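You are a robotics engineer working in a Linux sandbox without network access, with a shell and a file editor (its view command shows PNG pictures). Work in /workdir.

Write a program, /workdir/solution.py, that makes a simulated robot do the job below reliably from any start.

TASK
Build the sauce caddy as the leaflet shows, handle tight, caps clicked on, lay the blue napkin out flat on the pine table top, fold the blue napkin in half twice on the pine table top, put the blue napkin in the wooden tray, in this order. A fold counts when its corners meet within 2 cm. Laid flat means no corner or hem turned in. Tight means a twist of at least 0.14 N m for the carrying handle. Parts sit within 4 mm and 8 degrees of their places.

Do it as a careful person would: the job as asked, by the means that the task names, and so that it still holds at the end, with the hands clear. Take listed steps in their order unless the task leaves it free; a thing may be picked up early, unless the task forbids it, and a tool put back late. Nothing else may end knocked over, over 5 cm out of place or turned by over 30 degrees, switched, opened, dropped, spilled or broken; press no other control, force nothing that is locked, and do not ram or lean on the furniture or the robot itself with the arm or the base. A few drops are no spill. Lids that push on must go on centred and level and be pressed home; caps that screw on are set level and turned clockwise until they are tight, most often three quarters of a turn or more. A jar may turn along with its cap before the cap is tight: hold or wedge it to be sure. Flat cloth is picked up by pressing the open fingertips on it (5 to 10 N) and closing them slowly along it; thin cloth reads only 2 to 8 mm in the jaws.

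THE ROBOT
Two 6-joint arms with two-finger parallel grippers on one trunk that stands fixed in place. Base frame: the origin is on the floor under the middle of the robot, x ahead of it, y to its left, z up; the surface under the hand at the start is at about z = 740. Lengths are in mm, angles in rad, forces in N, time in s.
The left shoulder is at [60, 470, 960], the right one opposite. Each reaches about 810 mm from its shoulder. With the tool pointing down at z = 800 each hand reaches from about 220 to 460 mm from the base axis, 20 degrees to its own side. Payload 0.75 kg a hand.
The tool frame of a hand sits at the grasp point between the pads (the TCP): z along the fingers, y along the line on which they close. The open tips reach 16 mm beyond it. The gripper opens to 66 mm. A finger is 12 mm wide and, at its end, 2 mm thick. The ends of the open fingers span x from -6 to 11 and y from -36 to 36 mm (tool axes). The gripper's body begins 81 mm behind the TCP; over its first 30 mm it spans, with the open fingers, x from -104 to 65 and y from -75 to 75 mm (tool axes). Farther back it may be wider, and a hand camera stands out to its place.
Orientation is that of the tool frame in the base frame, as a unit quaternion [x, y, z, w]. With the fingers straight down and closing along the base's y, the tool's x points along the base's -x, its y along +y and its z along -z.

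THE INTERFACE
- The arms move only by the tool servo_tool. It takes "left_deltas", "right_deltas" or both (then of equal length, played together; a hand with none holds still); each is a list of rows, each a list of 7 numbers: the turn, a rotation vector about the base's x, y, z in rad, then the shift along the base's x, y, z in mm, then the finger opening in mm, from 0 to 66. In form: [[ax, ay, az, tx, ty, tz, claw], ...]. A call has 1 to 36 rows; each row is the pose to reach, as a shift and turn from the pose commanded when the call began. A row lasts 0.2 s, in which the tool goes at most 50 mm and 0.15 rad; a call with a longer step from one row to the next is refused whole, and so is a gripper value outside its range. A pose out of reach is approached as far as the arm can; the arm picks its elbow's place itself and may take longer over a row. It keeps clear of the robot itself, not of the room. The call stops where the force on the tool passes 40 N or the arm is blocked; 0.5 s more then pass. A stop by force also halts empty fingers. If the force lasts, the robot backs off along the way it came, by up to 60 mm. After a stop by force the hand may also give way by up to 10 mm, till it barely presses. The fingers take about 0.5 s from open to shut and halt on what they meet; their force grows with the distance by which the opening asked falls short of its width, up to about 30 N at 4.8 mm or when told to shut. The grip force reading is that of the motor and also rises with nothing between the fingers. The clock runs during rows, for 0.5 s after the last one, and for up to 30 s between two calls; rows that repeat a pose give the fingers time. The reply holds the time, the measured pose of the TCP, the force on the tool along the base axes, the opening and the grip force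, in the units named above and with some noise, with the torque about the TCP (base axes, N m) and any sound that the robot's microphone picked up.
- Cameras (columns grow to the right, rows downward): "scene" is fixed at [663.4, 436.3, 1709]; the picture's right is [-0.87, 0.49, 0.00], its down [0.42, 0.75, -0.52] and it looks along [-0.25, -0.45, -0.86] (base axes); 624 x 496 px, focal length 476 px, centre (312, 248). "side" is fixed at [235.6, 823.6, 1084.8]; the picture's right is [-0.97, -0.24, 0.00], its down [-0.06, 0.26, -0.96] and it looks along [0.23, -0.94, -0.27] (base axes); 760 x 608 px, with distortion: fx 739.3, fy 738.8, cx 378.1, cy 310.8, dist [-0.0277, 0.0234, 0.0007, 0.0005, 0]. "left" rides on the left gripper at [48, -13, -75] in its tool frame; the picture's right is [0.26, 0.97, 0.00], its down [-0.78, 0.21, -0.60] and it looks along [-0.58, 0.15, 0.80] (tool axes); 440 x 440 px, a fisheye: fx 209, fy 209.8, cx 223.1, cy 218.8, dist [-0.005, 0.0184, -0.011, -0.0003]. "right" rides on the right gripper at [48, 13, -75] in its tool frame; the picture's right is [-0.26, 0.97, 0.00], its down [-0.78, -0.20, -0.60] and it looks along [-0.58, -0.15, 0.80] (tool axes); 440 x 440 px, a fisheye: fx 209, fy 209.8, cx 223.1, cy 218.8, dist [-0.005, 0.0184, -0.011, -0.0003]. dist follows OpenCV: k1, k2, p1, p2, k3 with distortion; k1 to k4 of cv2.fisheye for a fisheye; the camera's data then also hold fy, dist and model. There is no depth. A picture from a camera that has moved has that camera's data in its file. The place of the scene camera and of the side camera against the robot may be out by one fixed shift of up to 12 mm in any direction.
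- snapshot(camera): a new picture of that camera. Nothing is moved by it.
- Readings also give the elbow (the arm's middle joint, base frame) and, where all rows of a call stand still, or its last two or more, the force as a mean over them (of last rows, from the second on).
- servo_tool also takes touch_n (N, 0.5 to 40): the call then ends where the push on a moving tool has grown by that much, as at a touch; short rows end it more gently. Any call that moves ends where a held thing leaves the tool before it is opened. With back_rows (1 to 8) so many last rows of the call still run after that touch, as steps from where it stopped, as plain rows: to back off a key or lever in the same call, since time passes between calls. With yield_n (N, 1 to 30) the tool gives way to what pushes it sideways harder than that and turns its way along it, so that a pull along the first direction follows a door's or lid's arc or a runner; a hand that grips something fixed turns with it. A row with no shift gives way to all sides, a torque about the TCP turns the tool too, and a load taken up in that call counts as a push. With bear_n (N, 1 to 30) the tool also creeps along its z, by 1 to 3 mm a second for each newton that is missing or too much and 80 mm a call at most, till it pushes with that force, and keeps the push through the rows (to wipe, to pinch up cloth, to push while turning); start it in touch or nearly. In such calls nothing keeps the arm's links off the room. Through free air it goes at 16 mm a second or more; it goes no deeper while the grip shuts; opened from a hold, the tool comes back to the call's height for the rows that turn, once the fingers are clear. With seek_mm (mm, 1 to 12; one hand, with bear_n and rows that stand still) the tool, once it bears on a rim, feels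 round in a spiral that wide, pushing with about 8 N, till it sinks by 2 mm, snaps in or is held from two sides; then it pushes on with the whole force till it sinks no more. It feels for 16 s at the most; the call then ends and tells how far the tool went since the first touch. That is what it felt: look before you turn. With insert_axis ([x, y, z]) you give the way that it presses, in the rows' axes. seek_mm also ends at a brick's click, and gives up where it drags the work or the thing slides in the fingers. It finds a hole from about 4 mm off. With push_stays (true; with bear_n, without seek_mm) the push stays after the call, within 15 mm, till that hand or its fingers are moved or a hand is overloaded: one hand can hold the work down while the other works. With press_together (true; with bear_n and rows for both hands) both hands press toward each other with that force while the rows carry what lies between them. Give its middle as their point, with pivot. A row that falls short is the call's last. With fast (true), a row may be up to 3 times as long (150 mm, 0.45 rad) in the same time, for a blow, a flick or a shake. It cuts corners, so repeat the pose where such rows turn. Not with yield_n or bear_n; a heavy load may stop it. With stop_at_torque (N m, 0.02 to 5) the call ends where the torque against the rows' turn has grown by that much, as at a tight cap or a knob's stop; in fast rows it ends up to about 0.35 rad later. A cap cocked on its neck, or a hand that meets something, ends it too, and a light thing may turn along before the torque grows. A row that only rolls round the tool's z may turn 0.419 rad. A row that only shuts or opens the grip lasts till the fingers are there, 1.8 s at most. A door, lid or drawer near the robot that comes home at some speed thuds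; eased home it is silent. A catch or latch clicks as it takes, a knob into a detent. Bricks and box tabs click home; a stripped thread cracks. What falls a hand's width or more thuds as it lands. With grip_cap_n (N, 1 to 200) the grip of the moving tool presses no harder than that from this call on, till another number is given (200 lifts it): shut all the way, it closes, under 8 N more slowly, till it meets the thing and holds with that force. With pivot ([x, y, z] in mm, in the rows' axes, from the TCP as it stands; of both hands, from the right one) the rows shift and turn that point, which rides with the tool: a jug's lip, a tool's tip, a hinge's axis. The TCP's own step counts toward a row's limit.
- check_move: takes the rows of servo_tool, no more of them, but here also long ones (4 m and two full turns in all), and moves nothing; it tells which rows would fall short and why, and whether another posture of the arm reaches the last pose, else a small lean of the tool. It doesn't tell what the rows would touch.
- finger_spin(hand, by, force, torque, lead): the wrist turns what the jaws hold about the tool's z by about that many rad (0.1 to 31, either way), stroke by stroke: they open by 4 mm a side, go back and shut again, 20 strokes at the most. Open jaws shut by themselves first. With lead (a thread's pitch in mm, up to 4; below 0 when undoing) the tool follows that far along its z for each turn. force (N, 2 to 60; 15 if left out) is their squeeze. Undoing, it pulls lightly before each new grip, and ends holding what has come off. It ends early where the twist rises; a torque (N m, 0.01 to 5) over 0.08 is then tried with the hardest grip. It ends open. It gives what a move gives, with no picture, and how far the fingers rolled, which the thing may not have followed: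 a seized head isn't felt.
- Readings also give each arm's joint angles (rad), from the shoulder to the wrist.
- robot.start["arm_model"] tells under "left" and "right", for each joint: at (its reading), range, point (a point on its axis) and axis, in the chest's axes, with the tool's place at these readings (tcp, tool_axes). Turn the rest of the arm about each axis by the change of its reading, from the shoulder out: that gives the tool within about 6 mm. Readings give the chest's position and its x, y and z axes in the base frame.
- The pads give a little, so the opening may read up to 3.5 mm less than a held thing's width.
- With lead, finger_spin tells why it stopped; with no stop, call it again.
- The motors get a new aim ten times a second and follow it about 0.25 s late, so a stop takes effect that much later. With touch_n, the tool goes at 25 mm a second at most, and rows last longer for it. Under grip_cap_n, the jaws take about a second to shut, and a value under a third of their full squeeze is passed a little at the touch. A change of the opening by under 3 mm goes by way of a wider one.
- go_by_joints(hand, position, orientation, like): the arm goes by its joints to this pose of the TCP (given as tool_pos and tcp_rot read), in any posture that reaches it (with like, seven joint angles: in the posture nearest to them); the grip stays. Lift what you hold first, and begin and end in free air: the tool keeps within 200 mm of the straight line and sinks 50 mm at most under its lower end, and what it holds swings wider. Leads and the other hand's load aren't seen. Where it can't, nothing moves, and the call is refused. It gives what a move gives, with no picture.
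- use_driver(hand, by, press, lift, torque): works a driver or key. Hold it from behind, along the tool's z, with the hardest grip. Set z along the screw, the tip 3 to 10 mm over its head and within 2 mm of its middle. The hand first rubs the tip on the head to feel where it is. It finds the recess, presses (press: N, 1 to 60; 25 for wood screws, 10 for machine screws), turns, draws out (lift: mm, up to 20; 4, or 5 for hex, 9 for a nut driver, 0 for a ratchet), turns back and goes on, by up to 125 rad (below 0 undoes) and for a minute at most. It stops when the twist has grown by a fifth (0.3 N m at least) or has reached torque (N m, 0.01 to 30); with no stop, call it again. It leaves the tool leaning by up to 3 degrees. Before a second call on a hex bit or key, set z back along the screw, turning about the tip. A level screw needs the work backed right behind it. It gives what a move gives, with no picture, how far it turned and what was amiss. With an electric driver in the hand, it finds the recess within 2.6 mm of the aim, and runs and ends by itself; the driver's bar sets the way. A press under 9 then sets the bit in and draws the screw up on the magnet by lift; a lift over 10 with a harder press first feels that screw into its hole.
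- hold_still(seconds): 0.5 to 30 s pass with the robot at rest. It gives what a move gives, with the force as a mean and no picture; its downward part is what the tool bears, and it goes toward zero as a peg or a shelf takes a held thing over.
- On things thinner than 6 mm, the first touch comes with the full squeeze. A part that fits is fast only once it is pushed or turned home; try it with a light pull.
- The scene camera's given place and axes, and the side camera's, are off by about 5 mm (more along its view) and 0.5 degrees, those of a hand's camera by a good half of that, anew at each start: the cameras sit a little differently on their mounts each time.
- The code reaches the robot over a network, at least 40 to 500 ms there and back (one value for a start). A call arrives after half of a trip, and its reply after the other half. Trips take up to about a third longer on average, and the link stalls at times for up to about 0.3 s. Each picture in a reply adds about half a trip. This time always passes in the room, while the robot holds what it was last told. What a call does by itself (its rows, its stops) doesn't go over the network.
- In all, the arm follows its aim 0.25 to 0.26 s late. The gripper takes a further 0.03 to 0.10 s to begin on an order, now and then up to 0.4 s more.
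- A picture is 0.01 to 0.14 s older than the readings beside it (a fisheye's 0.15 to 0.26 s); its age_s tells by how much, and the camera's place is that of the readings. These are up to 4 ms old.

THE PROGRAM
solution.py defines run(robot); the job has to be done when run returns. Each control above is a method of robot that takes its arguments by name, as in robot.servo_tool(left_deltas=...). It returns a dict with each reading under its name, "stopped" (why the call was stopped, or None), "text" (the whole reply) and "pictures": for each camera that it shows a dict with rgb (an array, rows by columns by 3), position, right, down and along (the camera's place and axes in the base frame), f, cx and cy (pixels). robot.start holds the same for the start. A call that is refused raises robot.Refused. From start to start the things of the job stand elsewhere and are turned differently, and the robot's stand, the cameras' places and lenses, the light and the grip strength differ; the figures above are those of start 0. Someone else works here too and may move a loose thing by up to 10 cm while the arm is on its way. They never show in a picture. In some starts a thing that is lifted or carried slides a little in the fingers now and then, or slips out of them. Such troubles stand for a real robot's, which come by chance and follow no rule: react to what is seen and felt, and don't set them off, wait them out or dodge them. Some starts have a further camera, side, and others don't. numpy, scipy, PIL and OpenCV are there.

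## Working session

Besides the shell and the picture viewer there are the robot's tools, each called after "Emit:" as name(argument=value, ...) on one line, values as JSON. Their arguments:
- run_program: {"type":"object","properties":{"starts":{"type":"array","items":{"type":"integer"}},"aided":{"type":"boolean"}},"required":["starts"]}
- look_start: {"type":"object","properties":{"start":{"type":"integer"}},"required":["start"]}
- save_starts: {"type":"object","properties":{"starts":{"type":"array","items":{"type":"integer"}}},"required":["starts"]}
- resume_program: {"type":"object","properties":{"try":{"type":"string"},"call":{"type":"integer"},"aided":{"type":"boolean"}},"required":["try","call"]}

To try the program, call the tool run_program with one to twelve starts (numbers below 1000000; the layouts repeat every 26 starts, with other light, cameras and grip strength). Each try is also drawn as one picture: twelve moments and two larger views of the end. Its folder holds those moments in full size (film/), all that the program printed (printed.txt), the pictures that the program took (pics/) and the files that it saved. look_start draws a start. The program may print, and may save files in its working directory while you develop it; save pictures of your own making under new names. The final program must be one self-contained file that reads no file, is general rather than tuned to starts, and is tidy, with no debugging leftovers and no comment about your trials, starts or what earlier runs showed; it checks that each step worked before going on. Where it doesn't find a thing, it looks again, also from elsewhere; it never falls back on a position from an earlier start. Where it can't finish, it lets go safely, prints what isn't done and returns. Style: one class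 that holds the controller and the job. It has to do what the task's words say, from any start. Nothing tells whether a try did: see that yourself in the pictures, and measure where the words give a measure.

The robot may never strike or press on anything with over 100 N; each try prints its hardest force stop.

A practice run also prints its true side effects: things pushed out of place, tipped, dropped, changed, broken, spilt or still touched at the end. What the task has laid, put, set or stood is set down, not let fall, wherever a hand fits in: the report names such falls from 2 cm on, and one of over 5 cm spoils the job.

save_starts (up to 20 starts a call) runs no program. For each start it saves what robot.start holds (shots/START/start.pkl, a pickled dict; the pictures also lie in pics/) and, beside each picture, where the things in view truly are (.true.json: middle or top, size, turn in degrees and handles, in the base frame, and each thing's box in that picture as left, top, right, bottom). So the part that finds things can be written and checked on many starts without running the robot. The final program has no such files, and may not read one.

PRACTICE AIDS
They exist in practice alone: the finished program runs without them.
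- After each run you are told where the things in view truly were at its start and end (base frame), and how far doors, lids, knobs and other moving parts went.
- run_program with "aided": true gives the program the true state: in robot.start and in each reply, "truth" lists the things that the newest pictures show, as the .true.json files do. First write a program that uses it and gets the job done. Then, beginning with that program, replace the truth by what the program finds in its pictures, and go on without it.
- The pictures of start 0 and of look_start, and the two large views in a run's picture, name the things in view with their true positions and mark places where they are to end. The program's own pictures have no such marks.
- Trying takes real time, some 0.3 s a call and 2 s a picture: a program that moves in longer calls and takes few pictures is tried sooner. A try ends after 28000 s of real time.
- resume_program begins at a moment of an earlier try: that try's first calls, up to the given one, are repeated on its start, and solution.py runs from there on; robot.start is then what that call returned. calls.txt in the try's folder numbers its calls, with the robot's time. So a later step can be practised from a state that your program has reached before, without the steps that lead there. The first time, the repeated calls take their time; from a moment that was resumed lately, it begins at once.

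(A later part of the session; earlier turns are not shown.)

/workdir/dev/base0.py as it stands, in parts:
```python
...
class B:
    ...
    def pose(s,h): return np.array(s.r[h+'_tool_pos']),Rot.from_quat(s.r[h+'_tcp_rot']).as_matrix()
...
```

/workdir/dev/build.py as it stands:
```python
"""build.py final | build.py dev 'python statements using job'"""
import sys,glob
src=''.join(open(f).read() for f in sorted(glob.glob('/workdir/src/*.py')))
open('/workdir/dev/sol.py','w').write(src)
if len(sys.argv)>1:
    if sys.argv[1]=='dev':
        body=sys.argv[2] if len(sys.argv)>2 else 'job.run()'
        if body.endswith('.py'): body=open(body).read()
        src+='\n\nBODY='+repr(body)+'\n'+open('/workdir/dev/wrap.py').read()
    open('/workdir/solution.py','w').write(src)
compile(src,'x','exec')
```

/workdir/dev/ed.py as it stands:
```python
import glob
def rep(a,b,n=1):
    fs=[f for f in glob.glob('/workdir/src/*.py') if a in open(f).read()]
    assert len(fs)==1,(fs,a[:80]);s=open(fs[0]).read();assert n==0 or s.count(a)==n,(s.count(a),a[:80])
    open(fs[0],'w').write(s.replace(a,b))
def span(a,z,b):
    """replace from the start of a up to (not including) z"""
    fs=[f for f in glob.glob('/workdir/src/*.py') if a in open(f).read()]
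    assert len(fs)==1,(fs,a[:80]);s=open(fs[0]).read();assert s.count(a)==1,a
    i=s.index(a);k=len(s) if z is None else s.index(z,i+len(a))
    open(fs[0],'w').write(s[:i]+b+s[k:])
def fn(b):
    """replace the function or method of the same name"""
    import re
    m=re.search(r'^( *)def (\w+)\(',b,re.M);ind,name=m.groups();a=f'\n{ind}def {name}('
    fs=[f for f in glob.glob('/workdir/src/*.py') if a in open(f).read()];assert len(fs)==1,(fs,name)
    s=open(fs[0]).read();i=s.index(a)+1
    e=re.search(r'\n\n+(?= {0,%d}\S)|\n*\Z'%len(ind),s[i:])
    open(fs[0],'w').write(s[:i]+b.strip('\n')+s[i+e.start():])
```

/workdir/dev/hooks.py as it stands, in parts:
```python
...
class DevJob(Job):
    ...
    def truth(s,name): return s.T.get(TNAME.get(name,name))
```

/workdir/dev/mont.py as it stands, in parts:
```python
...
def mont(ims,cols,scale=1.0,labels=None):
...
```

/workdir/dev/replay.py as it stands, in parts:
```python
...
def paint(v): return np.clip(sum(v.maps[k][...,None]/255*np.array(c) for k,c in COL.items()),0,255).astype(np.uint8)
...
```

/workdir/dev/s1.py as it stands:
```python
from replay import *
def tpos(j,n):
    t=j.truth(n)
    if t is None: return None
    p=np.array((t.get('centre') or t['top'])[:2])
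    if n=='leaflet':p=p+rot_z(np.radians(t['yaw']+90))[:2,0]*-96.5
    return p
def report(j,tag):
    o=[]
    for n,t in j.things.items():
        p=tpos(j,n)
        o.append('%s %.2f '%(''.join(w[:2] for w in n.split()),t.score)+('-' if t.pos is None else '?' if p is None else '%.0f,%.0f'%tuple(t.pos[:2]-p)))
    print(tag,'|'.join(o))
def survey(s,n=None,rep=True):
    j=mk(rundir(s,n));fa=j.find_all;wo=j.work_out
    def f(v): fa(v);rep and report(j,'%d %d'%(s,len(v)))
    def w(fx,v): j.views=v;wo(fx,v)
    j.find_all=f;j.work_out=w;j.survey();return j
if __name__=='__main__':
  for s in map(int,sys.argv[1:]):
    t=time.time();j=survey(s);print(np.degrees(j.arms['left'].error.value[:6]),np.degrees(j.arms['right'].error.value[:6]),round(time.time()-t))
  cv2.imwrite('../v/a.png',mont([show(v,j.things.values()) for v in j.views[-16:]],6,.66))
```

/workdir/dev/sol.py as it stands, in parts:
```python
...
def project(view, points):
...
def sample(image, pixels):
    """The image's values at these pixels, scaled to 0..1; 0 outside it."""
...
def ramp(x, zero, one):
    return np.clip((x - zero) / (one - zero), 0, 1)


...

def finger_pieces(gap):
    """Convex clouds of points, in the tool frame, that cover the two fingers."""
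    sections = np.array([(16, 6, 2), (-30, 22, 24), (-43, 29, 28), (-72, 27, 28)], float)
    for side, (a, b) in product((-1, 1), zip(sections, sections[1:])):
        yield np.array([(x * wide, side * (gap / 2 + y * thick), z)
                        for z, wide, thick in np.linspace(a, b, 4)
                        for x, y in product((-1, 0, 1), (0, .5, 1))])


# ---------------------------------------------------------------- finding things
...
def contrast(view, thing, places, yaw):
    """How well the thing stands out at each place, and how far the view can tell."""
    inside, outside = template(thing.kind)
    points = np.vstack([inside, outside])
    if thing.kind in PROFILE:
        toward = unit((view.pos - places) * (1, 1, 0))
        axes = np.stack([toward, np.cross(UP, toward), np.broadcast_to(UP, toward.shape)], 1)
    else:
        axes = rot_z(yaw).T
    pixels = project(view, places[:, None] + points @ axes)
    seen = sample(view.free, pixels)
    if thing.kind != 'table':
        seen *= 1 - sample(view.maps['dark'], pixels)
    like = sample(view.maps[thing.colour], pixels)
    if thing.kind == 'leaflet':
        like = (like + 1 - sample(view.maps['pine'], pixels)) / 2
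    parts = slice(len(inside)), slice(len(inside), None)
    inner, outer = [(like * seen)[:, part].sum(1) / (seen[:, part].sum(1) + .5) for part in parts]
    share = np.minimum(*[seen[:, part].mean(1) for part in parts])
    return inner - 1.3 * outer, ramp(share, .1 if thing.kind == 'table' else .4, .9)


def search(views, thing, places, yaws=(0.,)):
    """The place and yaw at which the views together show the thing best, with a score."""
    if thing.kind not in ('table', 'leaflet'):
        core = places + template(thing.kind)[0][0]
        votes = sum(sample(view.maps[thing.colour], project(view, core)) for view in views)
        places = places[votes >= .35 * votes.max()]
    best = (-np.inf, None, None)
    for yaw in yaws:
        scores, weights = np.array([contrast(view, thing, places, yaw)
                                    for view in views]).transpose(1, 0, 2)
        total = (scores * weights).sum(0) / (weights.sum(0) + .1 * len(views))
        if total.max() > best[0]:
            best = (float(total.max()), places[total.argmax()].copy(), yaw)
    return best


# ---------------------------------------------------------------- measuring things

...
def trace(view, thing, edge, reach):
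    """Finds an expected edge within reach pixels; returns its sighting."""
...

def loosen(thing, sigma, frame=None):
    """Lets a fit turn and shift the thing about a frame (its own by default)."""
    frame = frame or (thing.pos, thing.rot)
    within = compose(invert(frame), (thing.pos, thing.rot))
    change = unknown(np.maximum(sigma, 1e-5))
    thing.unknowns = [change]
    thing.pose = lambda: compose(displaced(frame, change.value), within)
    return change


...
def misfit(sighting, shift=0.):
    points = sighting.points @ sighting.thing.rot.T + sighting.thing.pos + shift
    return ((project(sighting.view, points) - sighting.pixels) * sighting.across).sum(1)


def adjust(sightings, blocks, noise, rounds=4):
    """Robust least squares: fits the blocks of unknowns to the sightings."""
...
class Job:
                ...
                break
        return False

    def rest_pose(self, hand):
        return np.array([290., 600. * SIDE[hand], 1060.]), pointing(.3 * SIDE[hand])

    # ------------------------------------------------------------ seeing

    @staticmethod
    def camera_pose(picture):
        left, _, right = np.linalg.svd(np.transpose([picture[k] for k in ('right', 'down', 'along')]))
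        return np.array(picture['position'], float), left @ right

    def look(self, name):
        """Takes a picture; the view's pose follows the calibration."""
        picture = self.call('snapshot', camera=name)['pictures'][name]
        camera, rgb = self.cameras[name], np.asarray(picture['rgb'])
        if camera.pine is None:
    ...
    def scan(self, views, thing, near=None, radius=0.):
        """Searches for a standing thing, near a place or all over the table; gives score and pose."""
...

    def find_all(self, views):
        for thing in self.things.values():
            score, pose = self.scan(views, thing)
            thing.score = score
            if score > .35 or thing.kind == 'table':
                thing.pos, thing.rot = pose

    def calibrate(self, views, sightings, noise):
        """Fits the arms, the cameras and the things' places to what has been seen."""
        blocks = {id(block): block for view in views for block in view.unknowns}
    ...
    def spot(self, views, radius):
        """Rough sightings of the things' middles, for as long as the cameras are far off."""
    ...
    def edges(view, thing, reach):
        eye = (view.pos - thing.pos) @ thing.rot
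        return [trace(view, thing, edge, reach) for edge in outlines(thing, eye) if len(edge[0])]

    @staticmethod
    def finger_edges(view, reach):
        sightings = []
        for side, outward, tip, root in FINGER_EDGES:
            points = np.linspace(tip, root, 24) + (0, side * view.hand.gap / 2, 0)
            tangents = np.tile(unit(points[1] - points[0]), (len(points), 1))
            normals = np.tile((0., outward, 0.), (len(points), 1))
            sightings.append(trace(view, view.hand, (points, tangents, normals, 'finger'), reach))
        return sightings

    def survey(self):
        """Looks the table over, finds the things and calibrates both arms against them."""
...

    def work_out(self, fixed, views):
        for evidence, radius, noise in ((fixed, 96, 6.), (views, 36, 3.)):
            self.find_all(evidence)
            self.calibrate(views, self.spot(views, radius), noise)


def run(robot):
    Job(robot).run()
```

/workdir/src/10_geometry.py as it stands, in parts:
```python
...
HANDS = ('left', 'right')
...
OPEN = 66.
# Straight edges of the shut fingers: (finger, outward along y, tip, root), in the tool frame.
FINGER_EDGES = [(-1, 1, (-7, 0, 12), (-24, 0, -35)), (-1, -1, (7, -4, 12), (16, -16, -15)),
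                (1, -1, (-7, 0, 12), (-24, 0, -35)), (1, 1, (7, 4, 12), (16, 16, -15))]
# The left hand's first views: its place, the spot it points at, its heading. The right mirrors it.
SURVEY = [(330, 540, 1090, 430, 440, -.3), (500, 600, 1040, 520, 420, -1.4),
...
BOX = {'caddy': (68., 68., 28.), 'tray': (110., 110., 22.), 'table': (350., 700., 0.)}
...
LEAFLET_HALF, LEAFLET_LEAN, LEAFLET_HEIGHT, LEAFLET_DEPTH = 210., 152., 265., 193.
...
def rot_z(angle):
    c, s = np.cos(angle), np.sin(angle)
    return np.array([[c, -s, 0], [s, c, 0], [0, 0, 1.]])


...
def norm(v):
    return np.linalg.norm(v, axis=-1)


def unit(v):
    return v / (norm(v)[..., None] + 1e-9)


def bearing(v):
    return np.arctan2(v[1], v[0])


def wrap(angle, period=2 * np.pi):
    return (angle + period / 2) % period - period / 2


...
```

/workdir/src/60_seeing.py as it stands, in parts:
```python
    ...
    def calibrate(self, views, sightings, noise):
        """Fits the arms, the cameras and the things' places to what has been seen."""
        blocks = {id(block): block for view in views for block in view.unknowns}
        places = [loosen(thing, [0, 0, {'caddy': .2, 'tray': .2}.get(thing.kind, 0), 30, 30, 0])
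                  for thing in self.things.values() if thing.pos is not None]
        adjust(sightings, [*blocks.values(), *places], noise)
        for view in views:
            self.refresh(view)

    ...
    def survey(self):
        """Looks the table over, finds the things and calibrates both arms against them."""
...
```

```bash
cd /workdir/dev && python3 - <<'EOF'
from ed import *
span("# Straight edges of the shut","# The left hand's first","""# The inner and outer edge of the shut finger on the tool's +y side: (outward along y, tip, root).
FINGER_EDGES = [(-1, (-2.7, .15, 12), (-19.7, 5, -35)), (1, (9.35, 2.85, 12), (14.7, 14.65, -15))]
""")
fn('''
def finger_pieces(gap):
    """Convex clouds of points, in the tool frame, that cover the two fingers."""
    sections = np.array([(16, -1.5, 9, 0, 2), (-24, -16, 17, 3.5, 19), (-33, -19, 25, 4.5, 25),
                         (-45, -24, 29, 5, 28), (-72, -27, 27, 5, 28)])
    for side, (a, b) in product((-1, 1), zip(sections, sections[1:])):
        yield np.array([(x, side * (gap / 2 + y), z) for z, x0, x1, y0, y1 in np.linspace(a, b, 3)
                        for x, y in product(np.linspace(x0, x1, 3), np.linspace(y0, y1, 3))])
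''')
fn('''
    def finger_edges(view, reach):
        sightings = []
        for side, (outward, tip, root) in product((-1, 1), FINGER_EDGES):
            points = (np.linspace(tip, root, 24) + (0, view.hand.gap / 2, 0)) * (1, side, 1)
            tangents = np.tile(unit(points[1] - points[0]), (len(points), 1))
            normals = np.tile((0., side * outward, 0.), (len(points), 1))
            sightings.append(trace(view, view.hand, (points, tangents, normals, 'finger'), reach))
        return sightings
''')
rep("""    @staticmethod
    def refresh(view):""","""    def refresh(self, view):""")
fn('''
    def refresh(self, view):
        """Brings a view's pose up to date; masks the hand's own fingers and the leaflet's print."""
        view.pos, view.rot = view.pose()
        view.free[:] = 0 if view.name in HANDS else 255
        if view.name in HANDS:
            pos, rot = view.hand.pos, view.hand.rot = view.hand.pose()
            cv2.circle(view.free, view.centre.astype(int).tolist(), int(1.08 * view.focal[0]), 255, -1)
            view.free[int(view.centre[1] + .65 * view.focal[1]):] = 0
            for piece in finger_pieces(view.hand.gap):
                blank_out(view.free, project(view, piece @ rot.T + pos), 2)
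        view.open = np.minimum(view.free, 255 - view.maps['dark'])
        view.real = view.open.copy()
        leaflet = self.things['leaflet']
        if leaflet.pos is not None:
            slope = np.array([LEAFLET_LEAN, 0, LEAFLET_HEIGHT])
            face = np.array([[slope * t + (0, y * (LEAFLET_HALF + 5), 0) for y in np.linspace(-1, 1, 7)]
                             for t in np.linspace(0, 1, 5)]) @ leaflet.rot.T + leaflet.pos
            for i, k in product(range(4), range(6)):
                patch = face[i:i + 2, k:k + 2].reshape(4, 3)
                if ((patch - view.pos) @ view.rot[:, 2]).min() > 0:
                    blank_out(view.real, project(view, patch), 1)
''')
fn('''
def blank_out(mask, pixels, margin):
    """Clears the hull of these pixels in a mask."""
    hull = cv2.convexHull(np.clip(pixels, -2000, 2000).astype(np.int32))
    cv2.fillConvexPoly(mask, hull, 0)
    cv2.polylines(mask, [hull], True, 0, 2 * margin)
''')
span("    seen = sample(view.free, pixels)","    like = sample(view.maps[thing.colour], pixels)","""    seen = sample({'table': view.free, 'leaflet': view.open}.get(thing.kind, view.real), pixels)
""")
rep("""    return inner - 1.3 * outer, ramp(share, .1 if thing.kind == 'table' else .4, .9)
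""","""    detail = ramp(view.focal[0] / norm(places - view.pos), .15, .6)
    return inner - 1.3 * outer, ramp(share, .1 if thing.kind == 'table' else .35, .85) * detail
""")
rep("""        votes = sum(sample(view.maps[thing.colour], project(view, core)) for view in views)""","""        votes = sum(sample(np.minimum(view.maps[thing.colour], view.real), project(view, core))
                    for view in views)""")
rep("(weights.sum(0) + .1 * len(views))","(weights.sum(0) + .04 + .04 * len(views))")
fn('''
    def work_out(self, fixed, views):
        def fingers(reach):
            return [s for view in views[len(fixed):] for s in self.finger_edges(view, reach)]

        for reach in (22, 14, 8, 4):
            self.calibrate(views, fingers(reach), reach)
        for evidence, radius, noise in ((fixed, 96, 6.), (views, 36, 3.)):
            self.find_all(evidence)
            self.calibrate(views, self.spot(views, radius) + fingers(4), noise)
        for reaches in ((8, 6, 4), (5, 3, 2, 2)):
            self.find_all(views)
            marks = [thing for thing in self.things.values()
                     if thing.pos is not None and thing.kind not in ('leaflet', 'salt', 'handle')]
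            for reach in reaches:
                found = [s for view, thing in product(views, marks) for s in self.edges(view, thing, reach)]
                self.calibrate(views, found + fingers(reach), .4 * reach)
        self.find_all(views)
''')
fn('''
    def find_all(self, views):
        for thing in self.things.values():
            thing.score, pose = self.scan(views, thing)
            thing.pos, thing.rot = pose if thing.score > .25 or thing.kind == 'table' else (None, pose[1])
            if thing.kind == 'leaflet':
                for view in views:
                    self.refresh(view)
''')
EOF
python3 build.py; sed -i 's/j=survey(s);print(/j=survey(s,10,False);report(j,s);print(/' s1.py; python3 s1.py 1 2 3 5 13 20;sed -i 's/survey(s,10,/survey(s,9,/' s1.py;python3 s1.py 6 9 15 18
```

```text
1 ta 0.54 2,5|le 0.73 -3,4|sa 0.53 -4,2|tr 0.84 4,4|ca 0.78 4,2|ha 0.65 -0,2|grbo 0.77 0,2|yebo 0.88 0,2|rebo 0.83 1,0|grca 0.74 2,-0|yeca 0.76 4,2|reca 0.81 3,-0
[ 0.04  0.55 -0.76 -0.7   2.56 -1.29] [-0.93 -0.05  0.04  3.1  -2.06  0.79] 14
2 ta 0.50 0,-5|le 0.73 -2,5|sa 0.66 -4,2|tr 0.78 10,0|ca 0.82 6,-4|ha 0.80 2,1|grbo 0.75 0,0|yebo 0.85 2,-1|rebo 0.79 0,0|grca 0.83 1,-0|yeca 0.86 4,3|reca 0.70 4,-2
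[-0.09  0.43 -0.3  -0.08 -0.14 -2.84] [ 0.64  0.31 -0.04 -2.32 -0.33  0.8 ] 13
3 ta 0.54 18,-5|le 0.78 -2,2|sa 0.63 6,-4|tr 0.83 -4,-4|ca 0.82 3,-0|ha 0.77 0,-3|grbo 0.82 2,0|yebo 0.87 0,-2|rebo 0.82 4,0|grca 0.85 2,-1|yeca 0.72 5,0|reca 0.84 2,0
[ 0.04 -0.45  0.01  0.17 -1.26 -0.75] [ 0.25  0.04  0.2  -0.87 -0.43  2.92] 12
5 ta 0.55 8,5|le 0.74 -4,8|sa 0.56 2,2|tr 0.82 4,-4|ca 0.81 4,4|ha 0.59 0,2|grbo 0.74 -0,4|yebo 0.85 -1,3|rebo 0.84 2,-1|grca 0.79 1,4|yeca 0.87 0,6|reca 0.86 0,5
[ 1.66  0.39 -0.37 -5.73 -1.85 -0.71] [-0.74  0.64 -1.21  2.04  2.92  4.09] 13
13 ta 0.49 18,5|le 0.74 5,4|sa 0.65 6,1|tr 0.85 10,6|ca 0.81 8,3|ha 0.80 4,1|grbo 0.76 4,0|yebo 0.83 6,-2|rebo 0.87 6,1|grca 0.83 7,2|yeca 0.85 8,3|reca 0.83 9,2
[ 1.26  0.37 -0.14 -3.84 -1.94 -4.15] [-0.55  0.08  0.07  1.01 -3.11  0.13] 13
20 ta 0.50 15,-2|le 0.82 -0,6|sa 0.68 2,0|tr 0.83 13,-8|ca 0.79 4,2|ha 0.76 4,-4|grbo 0.75 2,-1|yebo 0.86 4,-1|rebo 0.84 1,4|grca 0.84 3,0|yeca 0.88 6,0|reca 0.85 4,1
[ 1.07  0.3  -0.19 -3.72  1.43 -1.53] [ 0.64  0.56 -0.87 -2.18 -1.23  1.9 ] 13
6 ta 0.48 -5,8|le 0.73 -8,3|sa 0.61 -4,-2|tr 0.80 6,-4|ca 0.74 -7,0|ha 0.78 -2,-4|grbo 0.78 -2,-2|yebo 0.88 -0,-3|rebo 0.88 -3,-3|grca 0.81 -2,-2|yeca 0.82 -2,-3|reca 0.81 -1,0
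[ 1.78 -0.04  0.13 -4.57 -0.08 -1.14] [ 0.44  0.44 -0.25 -1.48  0.98  1.96] 13
9 ta 0.54 10,10|le 0.65 -4,1|sa 0.65 -6,9|tr 0.81 -5,2|ca 0.79 -0,-6|ha 0.71 0,-0|grbo 0.78 -2,-2|yebo 0.83 -6,-2|rebo 0.82 -3,2|grca 0.82 -1,1|yeca 0.76 1,-1|reca 0.85 -0,-1
[ 0.51 -0.08  0.14 -1.53 -0.03 -1.64] [-0.03  0.6  -0.55 -0.07  1.29  2.28] 12
15 ta 0.48 8,-12|le 0.72 -5,1|sa 0.67 -1,1|tr 0.77 -10,-6|ca 0.79 4,4|ha 0.77 -2,-6|grbo 0.78 -3,-2|yebo 0.87 -4,0|rebo 0.84 -2,-2|grca 0.75 -2,-3|yeca 0.83 0,0|reca 0.86 -2,-4
[-0.99 -0.07 -0.15  3.62  1.96 -1.2 ] [ 0.76 -0.16  0.04 -1.91 -0.69 -1.2 ] 13
18 ta 0.53 22,0|le 0.73 -1,2|sa 0.66 0,-0|tr 0.76 -4,-3|ca 0.83 -3,-5|ha 0.69 -0,1|grbo 0.82 -1,-2|yebo 0.87 0,-6|rebo 0.82 0,-4|grca 0.65 -0,-0|yeca 0.70 2,-6|reca 0.79 2,-3
[-0.54 -0.04  0.03  2.   -1.24 -5.1 ] [-0.46  0.05 -0.32  0.67  1.93 -0.01] 12
```

```bash
cd /workdir/dev && cat >> ../src/60_seeing.py <<'EOF'
    def measure(self, views, thing, sigma, frame=None, reaches=(8, 5, 3, 2, 2)):
        """Fits a thing's pose to its edges; gives the share of them that was found in place."""
        change = loosen(thing, sigma, frame)
        for reach in reaches:
            sightings = [s for view in views for s in self.edges(view, thing, reach)]
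            adjust(sightings, [change], .5 * reach)
        found = sum((abs(misfit(s)) < 1.2).sum() for s in sightings)
        return found / (sum(s.expected for s in sightings) + 5)

EOF
python3 - <<'EOF'
from ed import *
rep("""                self.calibrate(views, found + fingers(reach), .4 * reach)
        self.find_all(views)
""","""                self.calibrate(views, found + fingers(reach), .4 * reach)
        self.find_all(views)
        for thing in self.things.values():
            if thing.pos is not None and thing.kind != 'leaflet':
                self.measure(views, thing, on_table(thing))
""")
rep("""        places = [loosen(thing, [0, 0, {'caddy': .2, 'tray': .2}.get(thing.kind, 0), 30, 30, 0])
                  for thing in self.things.values() if thing.pos is not None]""","""        places = [loosen(thing, on_table(thing))
                  for thing in self.things.values() if thing.pos is not None]""")
rep("def loosen(","""def on_table(thing):
    \"\"\"How far a fit may turn and shift a thing that stands on the table.\"\"\"
    return [0, 0, .2 * (thing.kind in ('caddy', 'tray')), 30, 30, 0]


def loosen(""")
EOF
python3 build.py; cat > t.py <<'EOF'
from s1 import *
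ims=[]
for s in (1,3,13):
    j=survey(s,10,False);c=j.things['caddy'];report(j,s)
    ty=np.radians(j.truth('caddy')['yaw']);yaw=ty+wrap(bearing(c.rot[:,0])-ty,np.pi/2)
    u,z=np.meshgrid(np.arange(-68,68,1.),np.arange(32,-4,-1.))
    for k in range(4):
        R=rot_z(yaw+k*np.pi/2);P=np.stack([u,u*0-68,z],-1)@R.T+c.pos;m=P[18,68]
        V=sorted(j.views,key=lambda v:(unit(v.pos-m)@R[:,1])*v.focal[0]/norm(v.pos-m)*sample(v.open,project(v,m)))[:6]
        ims+=[(sample(v.smooth,project(v,P))[...,::-1]*255).astype(np.uint8) for v in V]
        if k==0:ims+=[(sample(paint(v),project(v,P))*255).astype(np.uint8) for v in V]
cv2.imwrite('../v/a.png',mont(ims,6,1.6))
EOF
python3 t.py
```

```text
1 ta 0.54 1,0|le 0.73 -3,4|sa 0.53 2,-1|tr 0.84 1,0|ca 0.78 1,-0|ha 0.65 1,-0|grbo 0.77 1,1|yebo 0.88 0,1|rebo 0.83 1,-0|grca 0.74 1,-1|yeca 0.76 1,1|reca 0.81 1,1
3 ta 0.54 3,-2|le 0.78 -2,2|sa 0.63 4,-1|tr 0.83 3,-1|ca 0.82 2,0|ha 0.77 3,-1|grbo 0.82 2,0|yebo 0.87 1,0|rebo 0.82 2,-1|grca 0.85 2,0|yeca 0.72 3,-0|reca 0.84 2,-0
13 ta 0.49 7,-0|le 0.74 5,4|sa 0.65 7,1|tr 0.85 8,-0|ca 0.81 6,2|ha 0.80 8,-1|grbo 0.76 7,1|yebo 0.83 7,2|rebo 0.87 7,1|grca 0.83 7,2|yeca 0.85 7,1|reca 0.83 7,2
```

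View /workdir/v/a.png

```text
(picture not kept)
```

```bash
cd /workdir/dev && python3 - <<'EOF'
from ed import *
rep("# ---------------------------------------------------------------- measuring things",'''def brassiness(view, pos, rot):
    """How much yellower the middle of the caddy's -y side is than its ends, and how well it is seen."""
    half, _, top = BOX['caddy']
    patches = np.array([[(x + dx, -half, top / 2 + dz) for dx in (-9, -3, 3, 9) for dz in (-3, 0, 3)]
                        for x in (-36, -6, 6, 36)]) @ rot.T + pos
    pixels, sight = project(view, patches), view.pos - patches[1, 0]
    colours = sample(view.smooth, pixels).mean(1) + .015
    yellow = np.log(colours[:, 1] / colours[:, 2])
    rows = -top * view.focal[0] * (sight @ rot[:, 1]) / (sight @ sight)
    clear = min(sample(view.open, pixels).mean(1).min(),
                sample(view.maps['brown'], pixels[[0, 3]]).mean(1).min())
    return yellow[1:3].min() - yellow[[0, 3]].max(), ramp(rows, 2, 7) * ramp(clear, .4, .8)


# ---------------------------------------------------------------- measuring things''')
EOF
python3 build.py; cat > t.py <<'EOF'
from s1 import *
from multiprocessing import Pool
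def f(a):
    s,n=a;j=survey(s,n,False);c=j.things['caddy']
    ty=np.radians(j.truth('caddy')['yaw']);yaw=ty+wrap(bearing(c.rot[:,0])-ty,np.pi/2);o=f'{s} yawerr {np.degrees(yaw-ty):.1f} '
    for k in range(4):
        b=np.array([brassiness(v,c.pos,rot_z(yaw+k*np.pi/2)) for v in j.views])
        o+=' | %.2f w%.1f mx%.2f'%((b[:,0]*b[:,1]).sum()/(b[:,1].sum()+1e-6),b[:,1].sum(),(b[:,0]*(b[:,1]>.2)).max())
    return o
print('\n'.join(Pool(2).map(f,[(s,10) for s in (1,2,3,5,13,20)]+[(s,9) for s in (6,9,15,18)])))
EOF
python3 t.py; ls ../runs/007_start0/pics/*left.png ../runs/007_start0/pics/*right.png | tr '\n' ' ' | sed 's/..\/runs\/007_start0\/pics\///g'
```

```text
1 yawerr -0.2  | 0.27 w1.4 mx0.36 | 0.01 w3.8 mx0.09 | -0.07 w1.6 mx-0.00 | -0.01 w4.1 mx0.03
2 yawerr -0.4  | 0.09 w0.5 mx0.12 | -0.06 w2.6 mx0.00 | -0.07 w0.6 mx-0.00 | 0.02 w2.8 mx0.03
3 yawerr 0.4  | 0.34 w2.3 mx0.40 | -0.01 w2.0 mx0.00 | -0.02 w6.2 mx-0.00 | -0.02 w0.0 mx-0.00
5 yawerr 0.5  | 0.00 w0.0 mx-0.00 | -0.02 w3.3 mx0.00 | -0.01 w1.2 mx0.00 | -0.03 w5.5 mx0.01
13 yawerr -0.2  | 0.38 w5.5 mx0.61 | -0.04 w0.6 mx-0.00 | -0.01 w3.0 mx0.02 | -0.02 w1.2 mx0.00
20 yawerr -0.1  | 0.18 w0.8 mx0.18 | 0.10 w1.3 mx0.34 | -0.03 w1.0 mx-0.00 | 0.03 w1.0 mx0.03
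6 yawerr 0.3  | 0.29 w2.7 mx0.32 | -0.07 w0.4 mx-0.00 | 0.02 w1.3 mx0.03 | 0.00 w0.0 mx-0.00
9 yawerr -0.2  | 0.18 w2.1 mx0.25 | -0.02 w1.5 mx-0.00 | -0.03 w1.0 mx0.00 | -0.01 w2.7 mx0.01
15 yawerr -0.4  | 0.15 w0.6 mx0.15 | -0.00 w2.0 mx-0.00 | -0.01 w1.5 mx-0.00 | 0.00 w1.9 mx0.03
18 yawerr -0.2  | 0.33 w1.0 mx0.33 | -0.05 w1.7 mx-0.00 | -0.03 w0.9 mx-0.00 | -0.01 w3.9 mx0.00
000_left.png 000_right.png 006_left.png 011_left.png 016_left.png 020_left.png 025_left.png 030_left.png 033_left.png 037_left.png 039_left.png 051_left.png 054_left.png 058_left.png 060_left.png 073_left.png 079_left.png 084_right.png 087_right.png 091_right.png 098_right.png 101_right.png 105_right.png 
```

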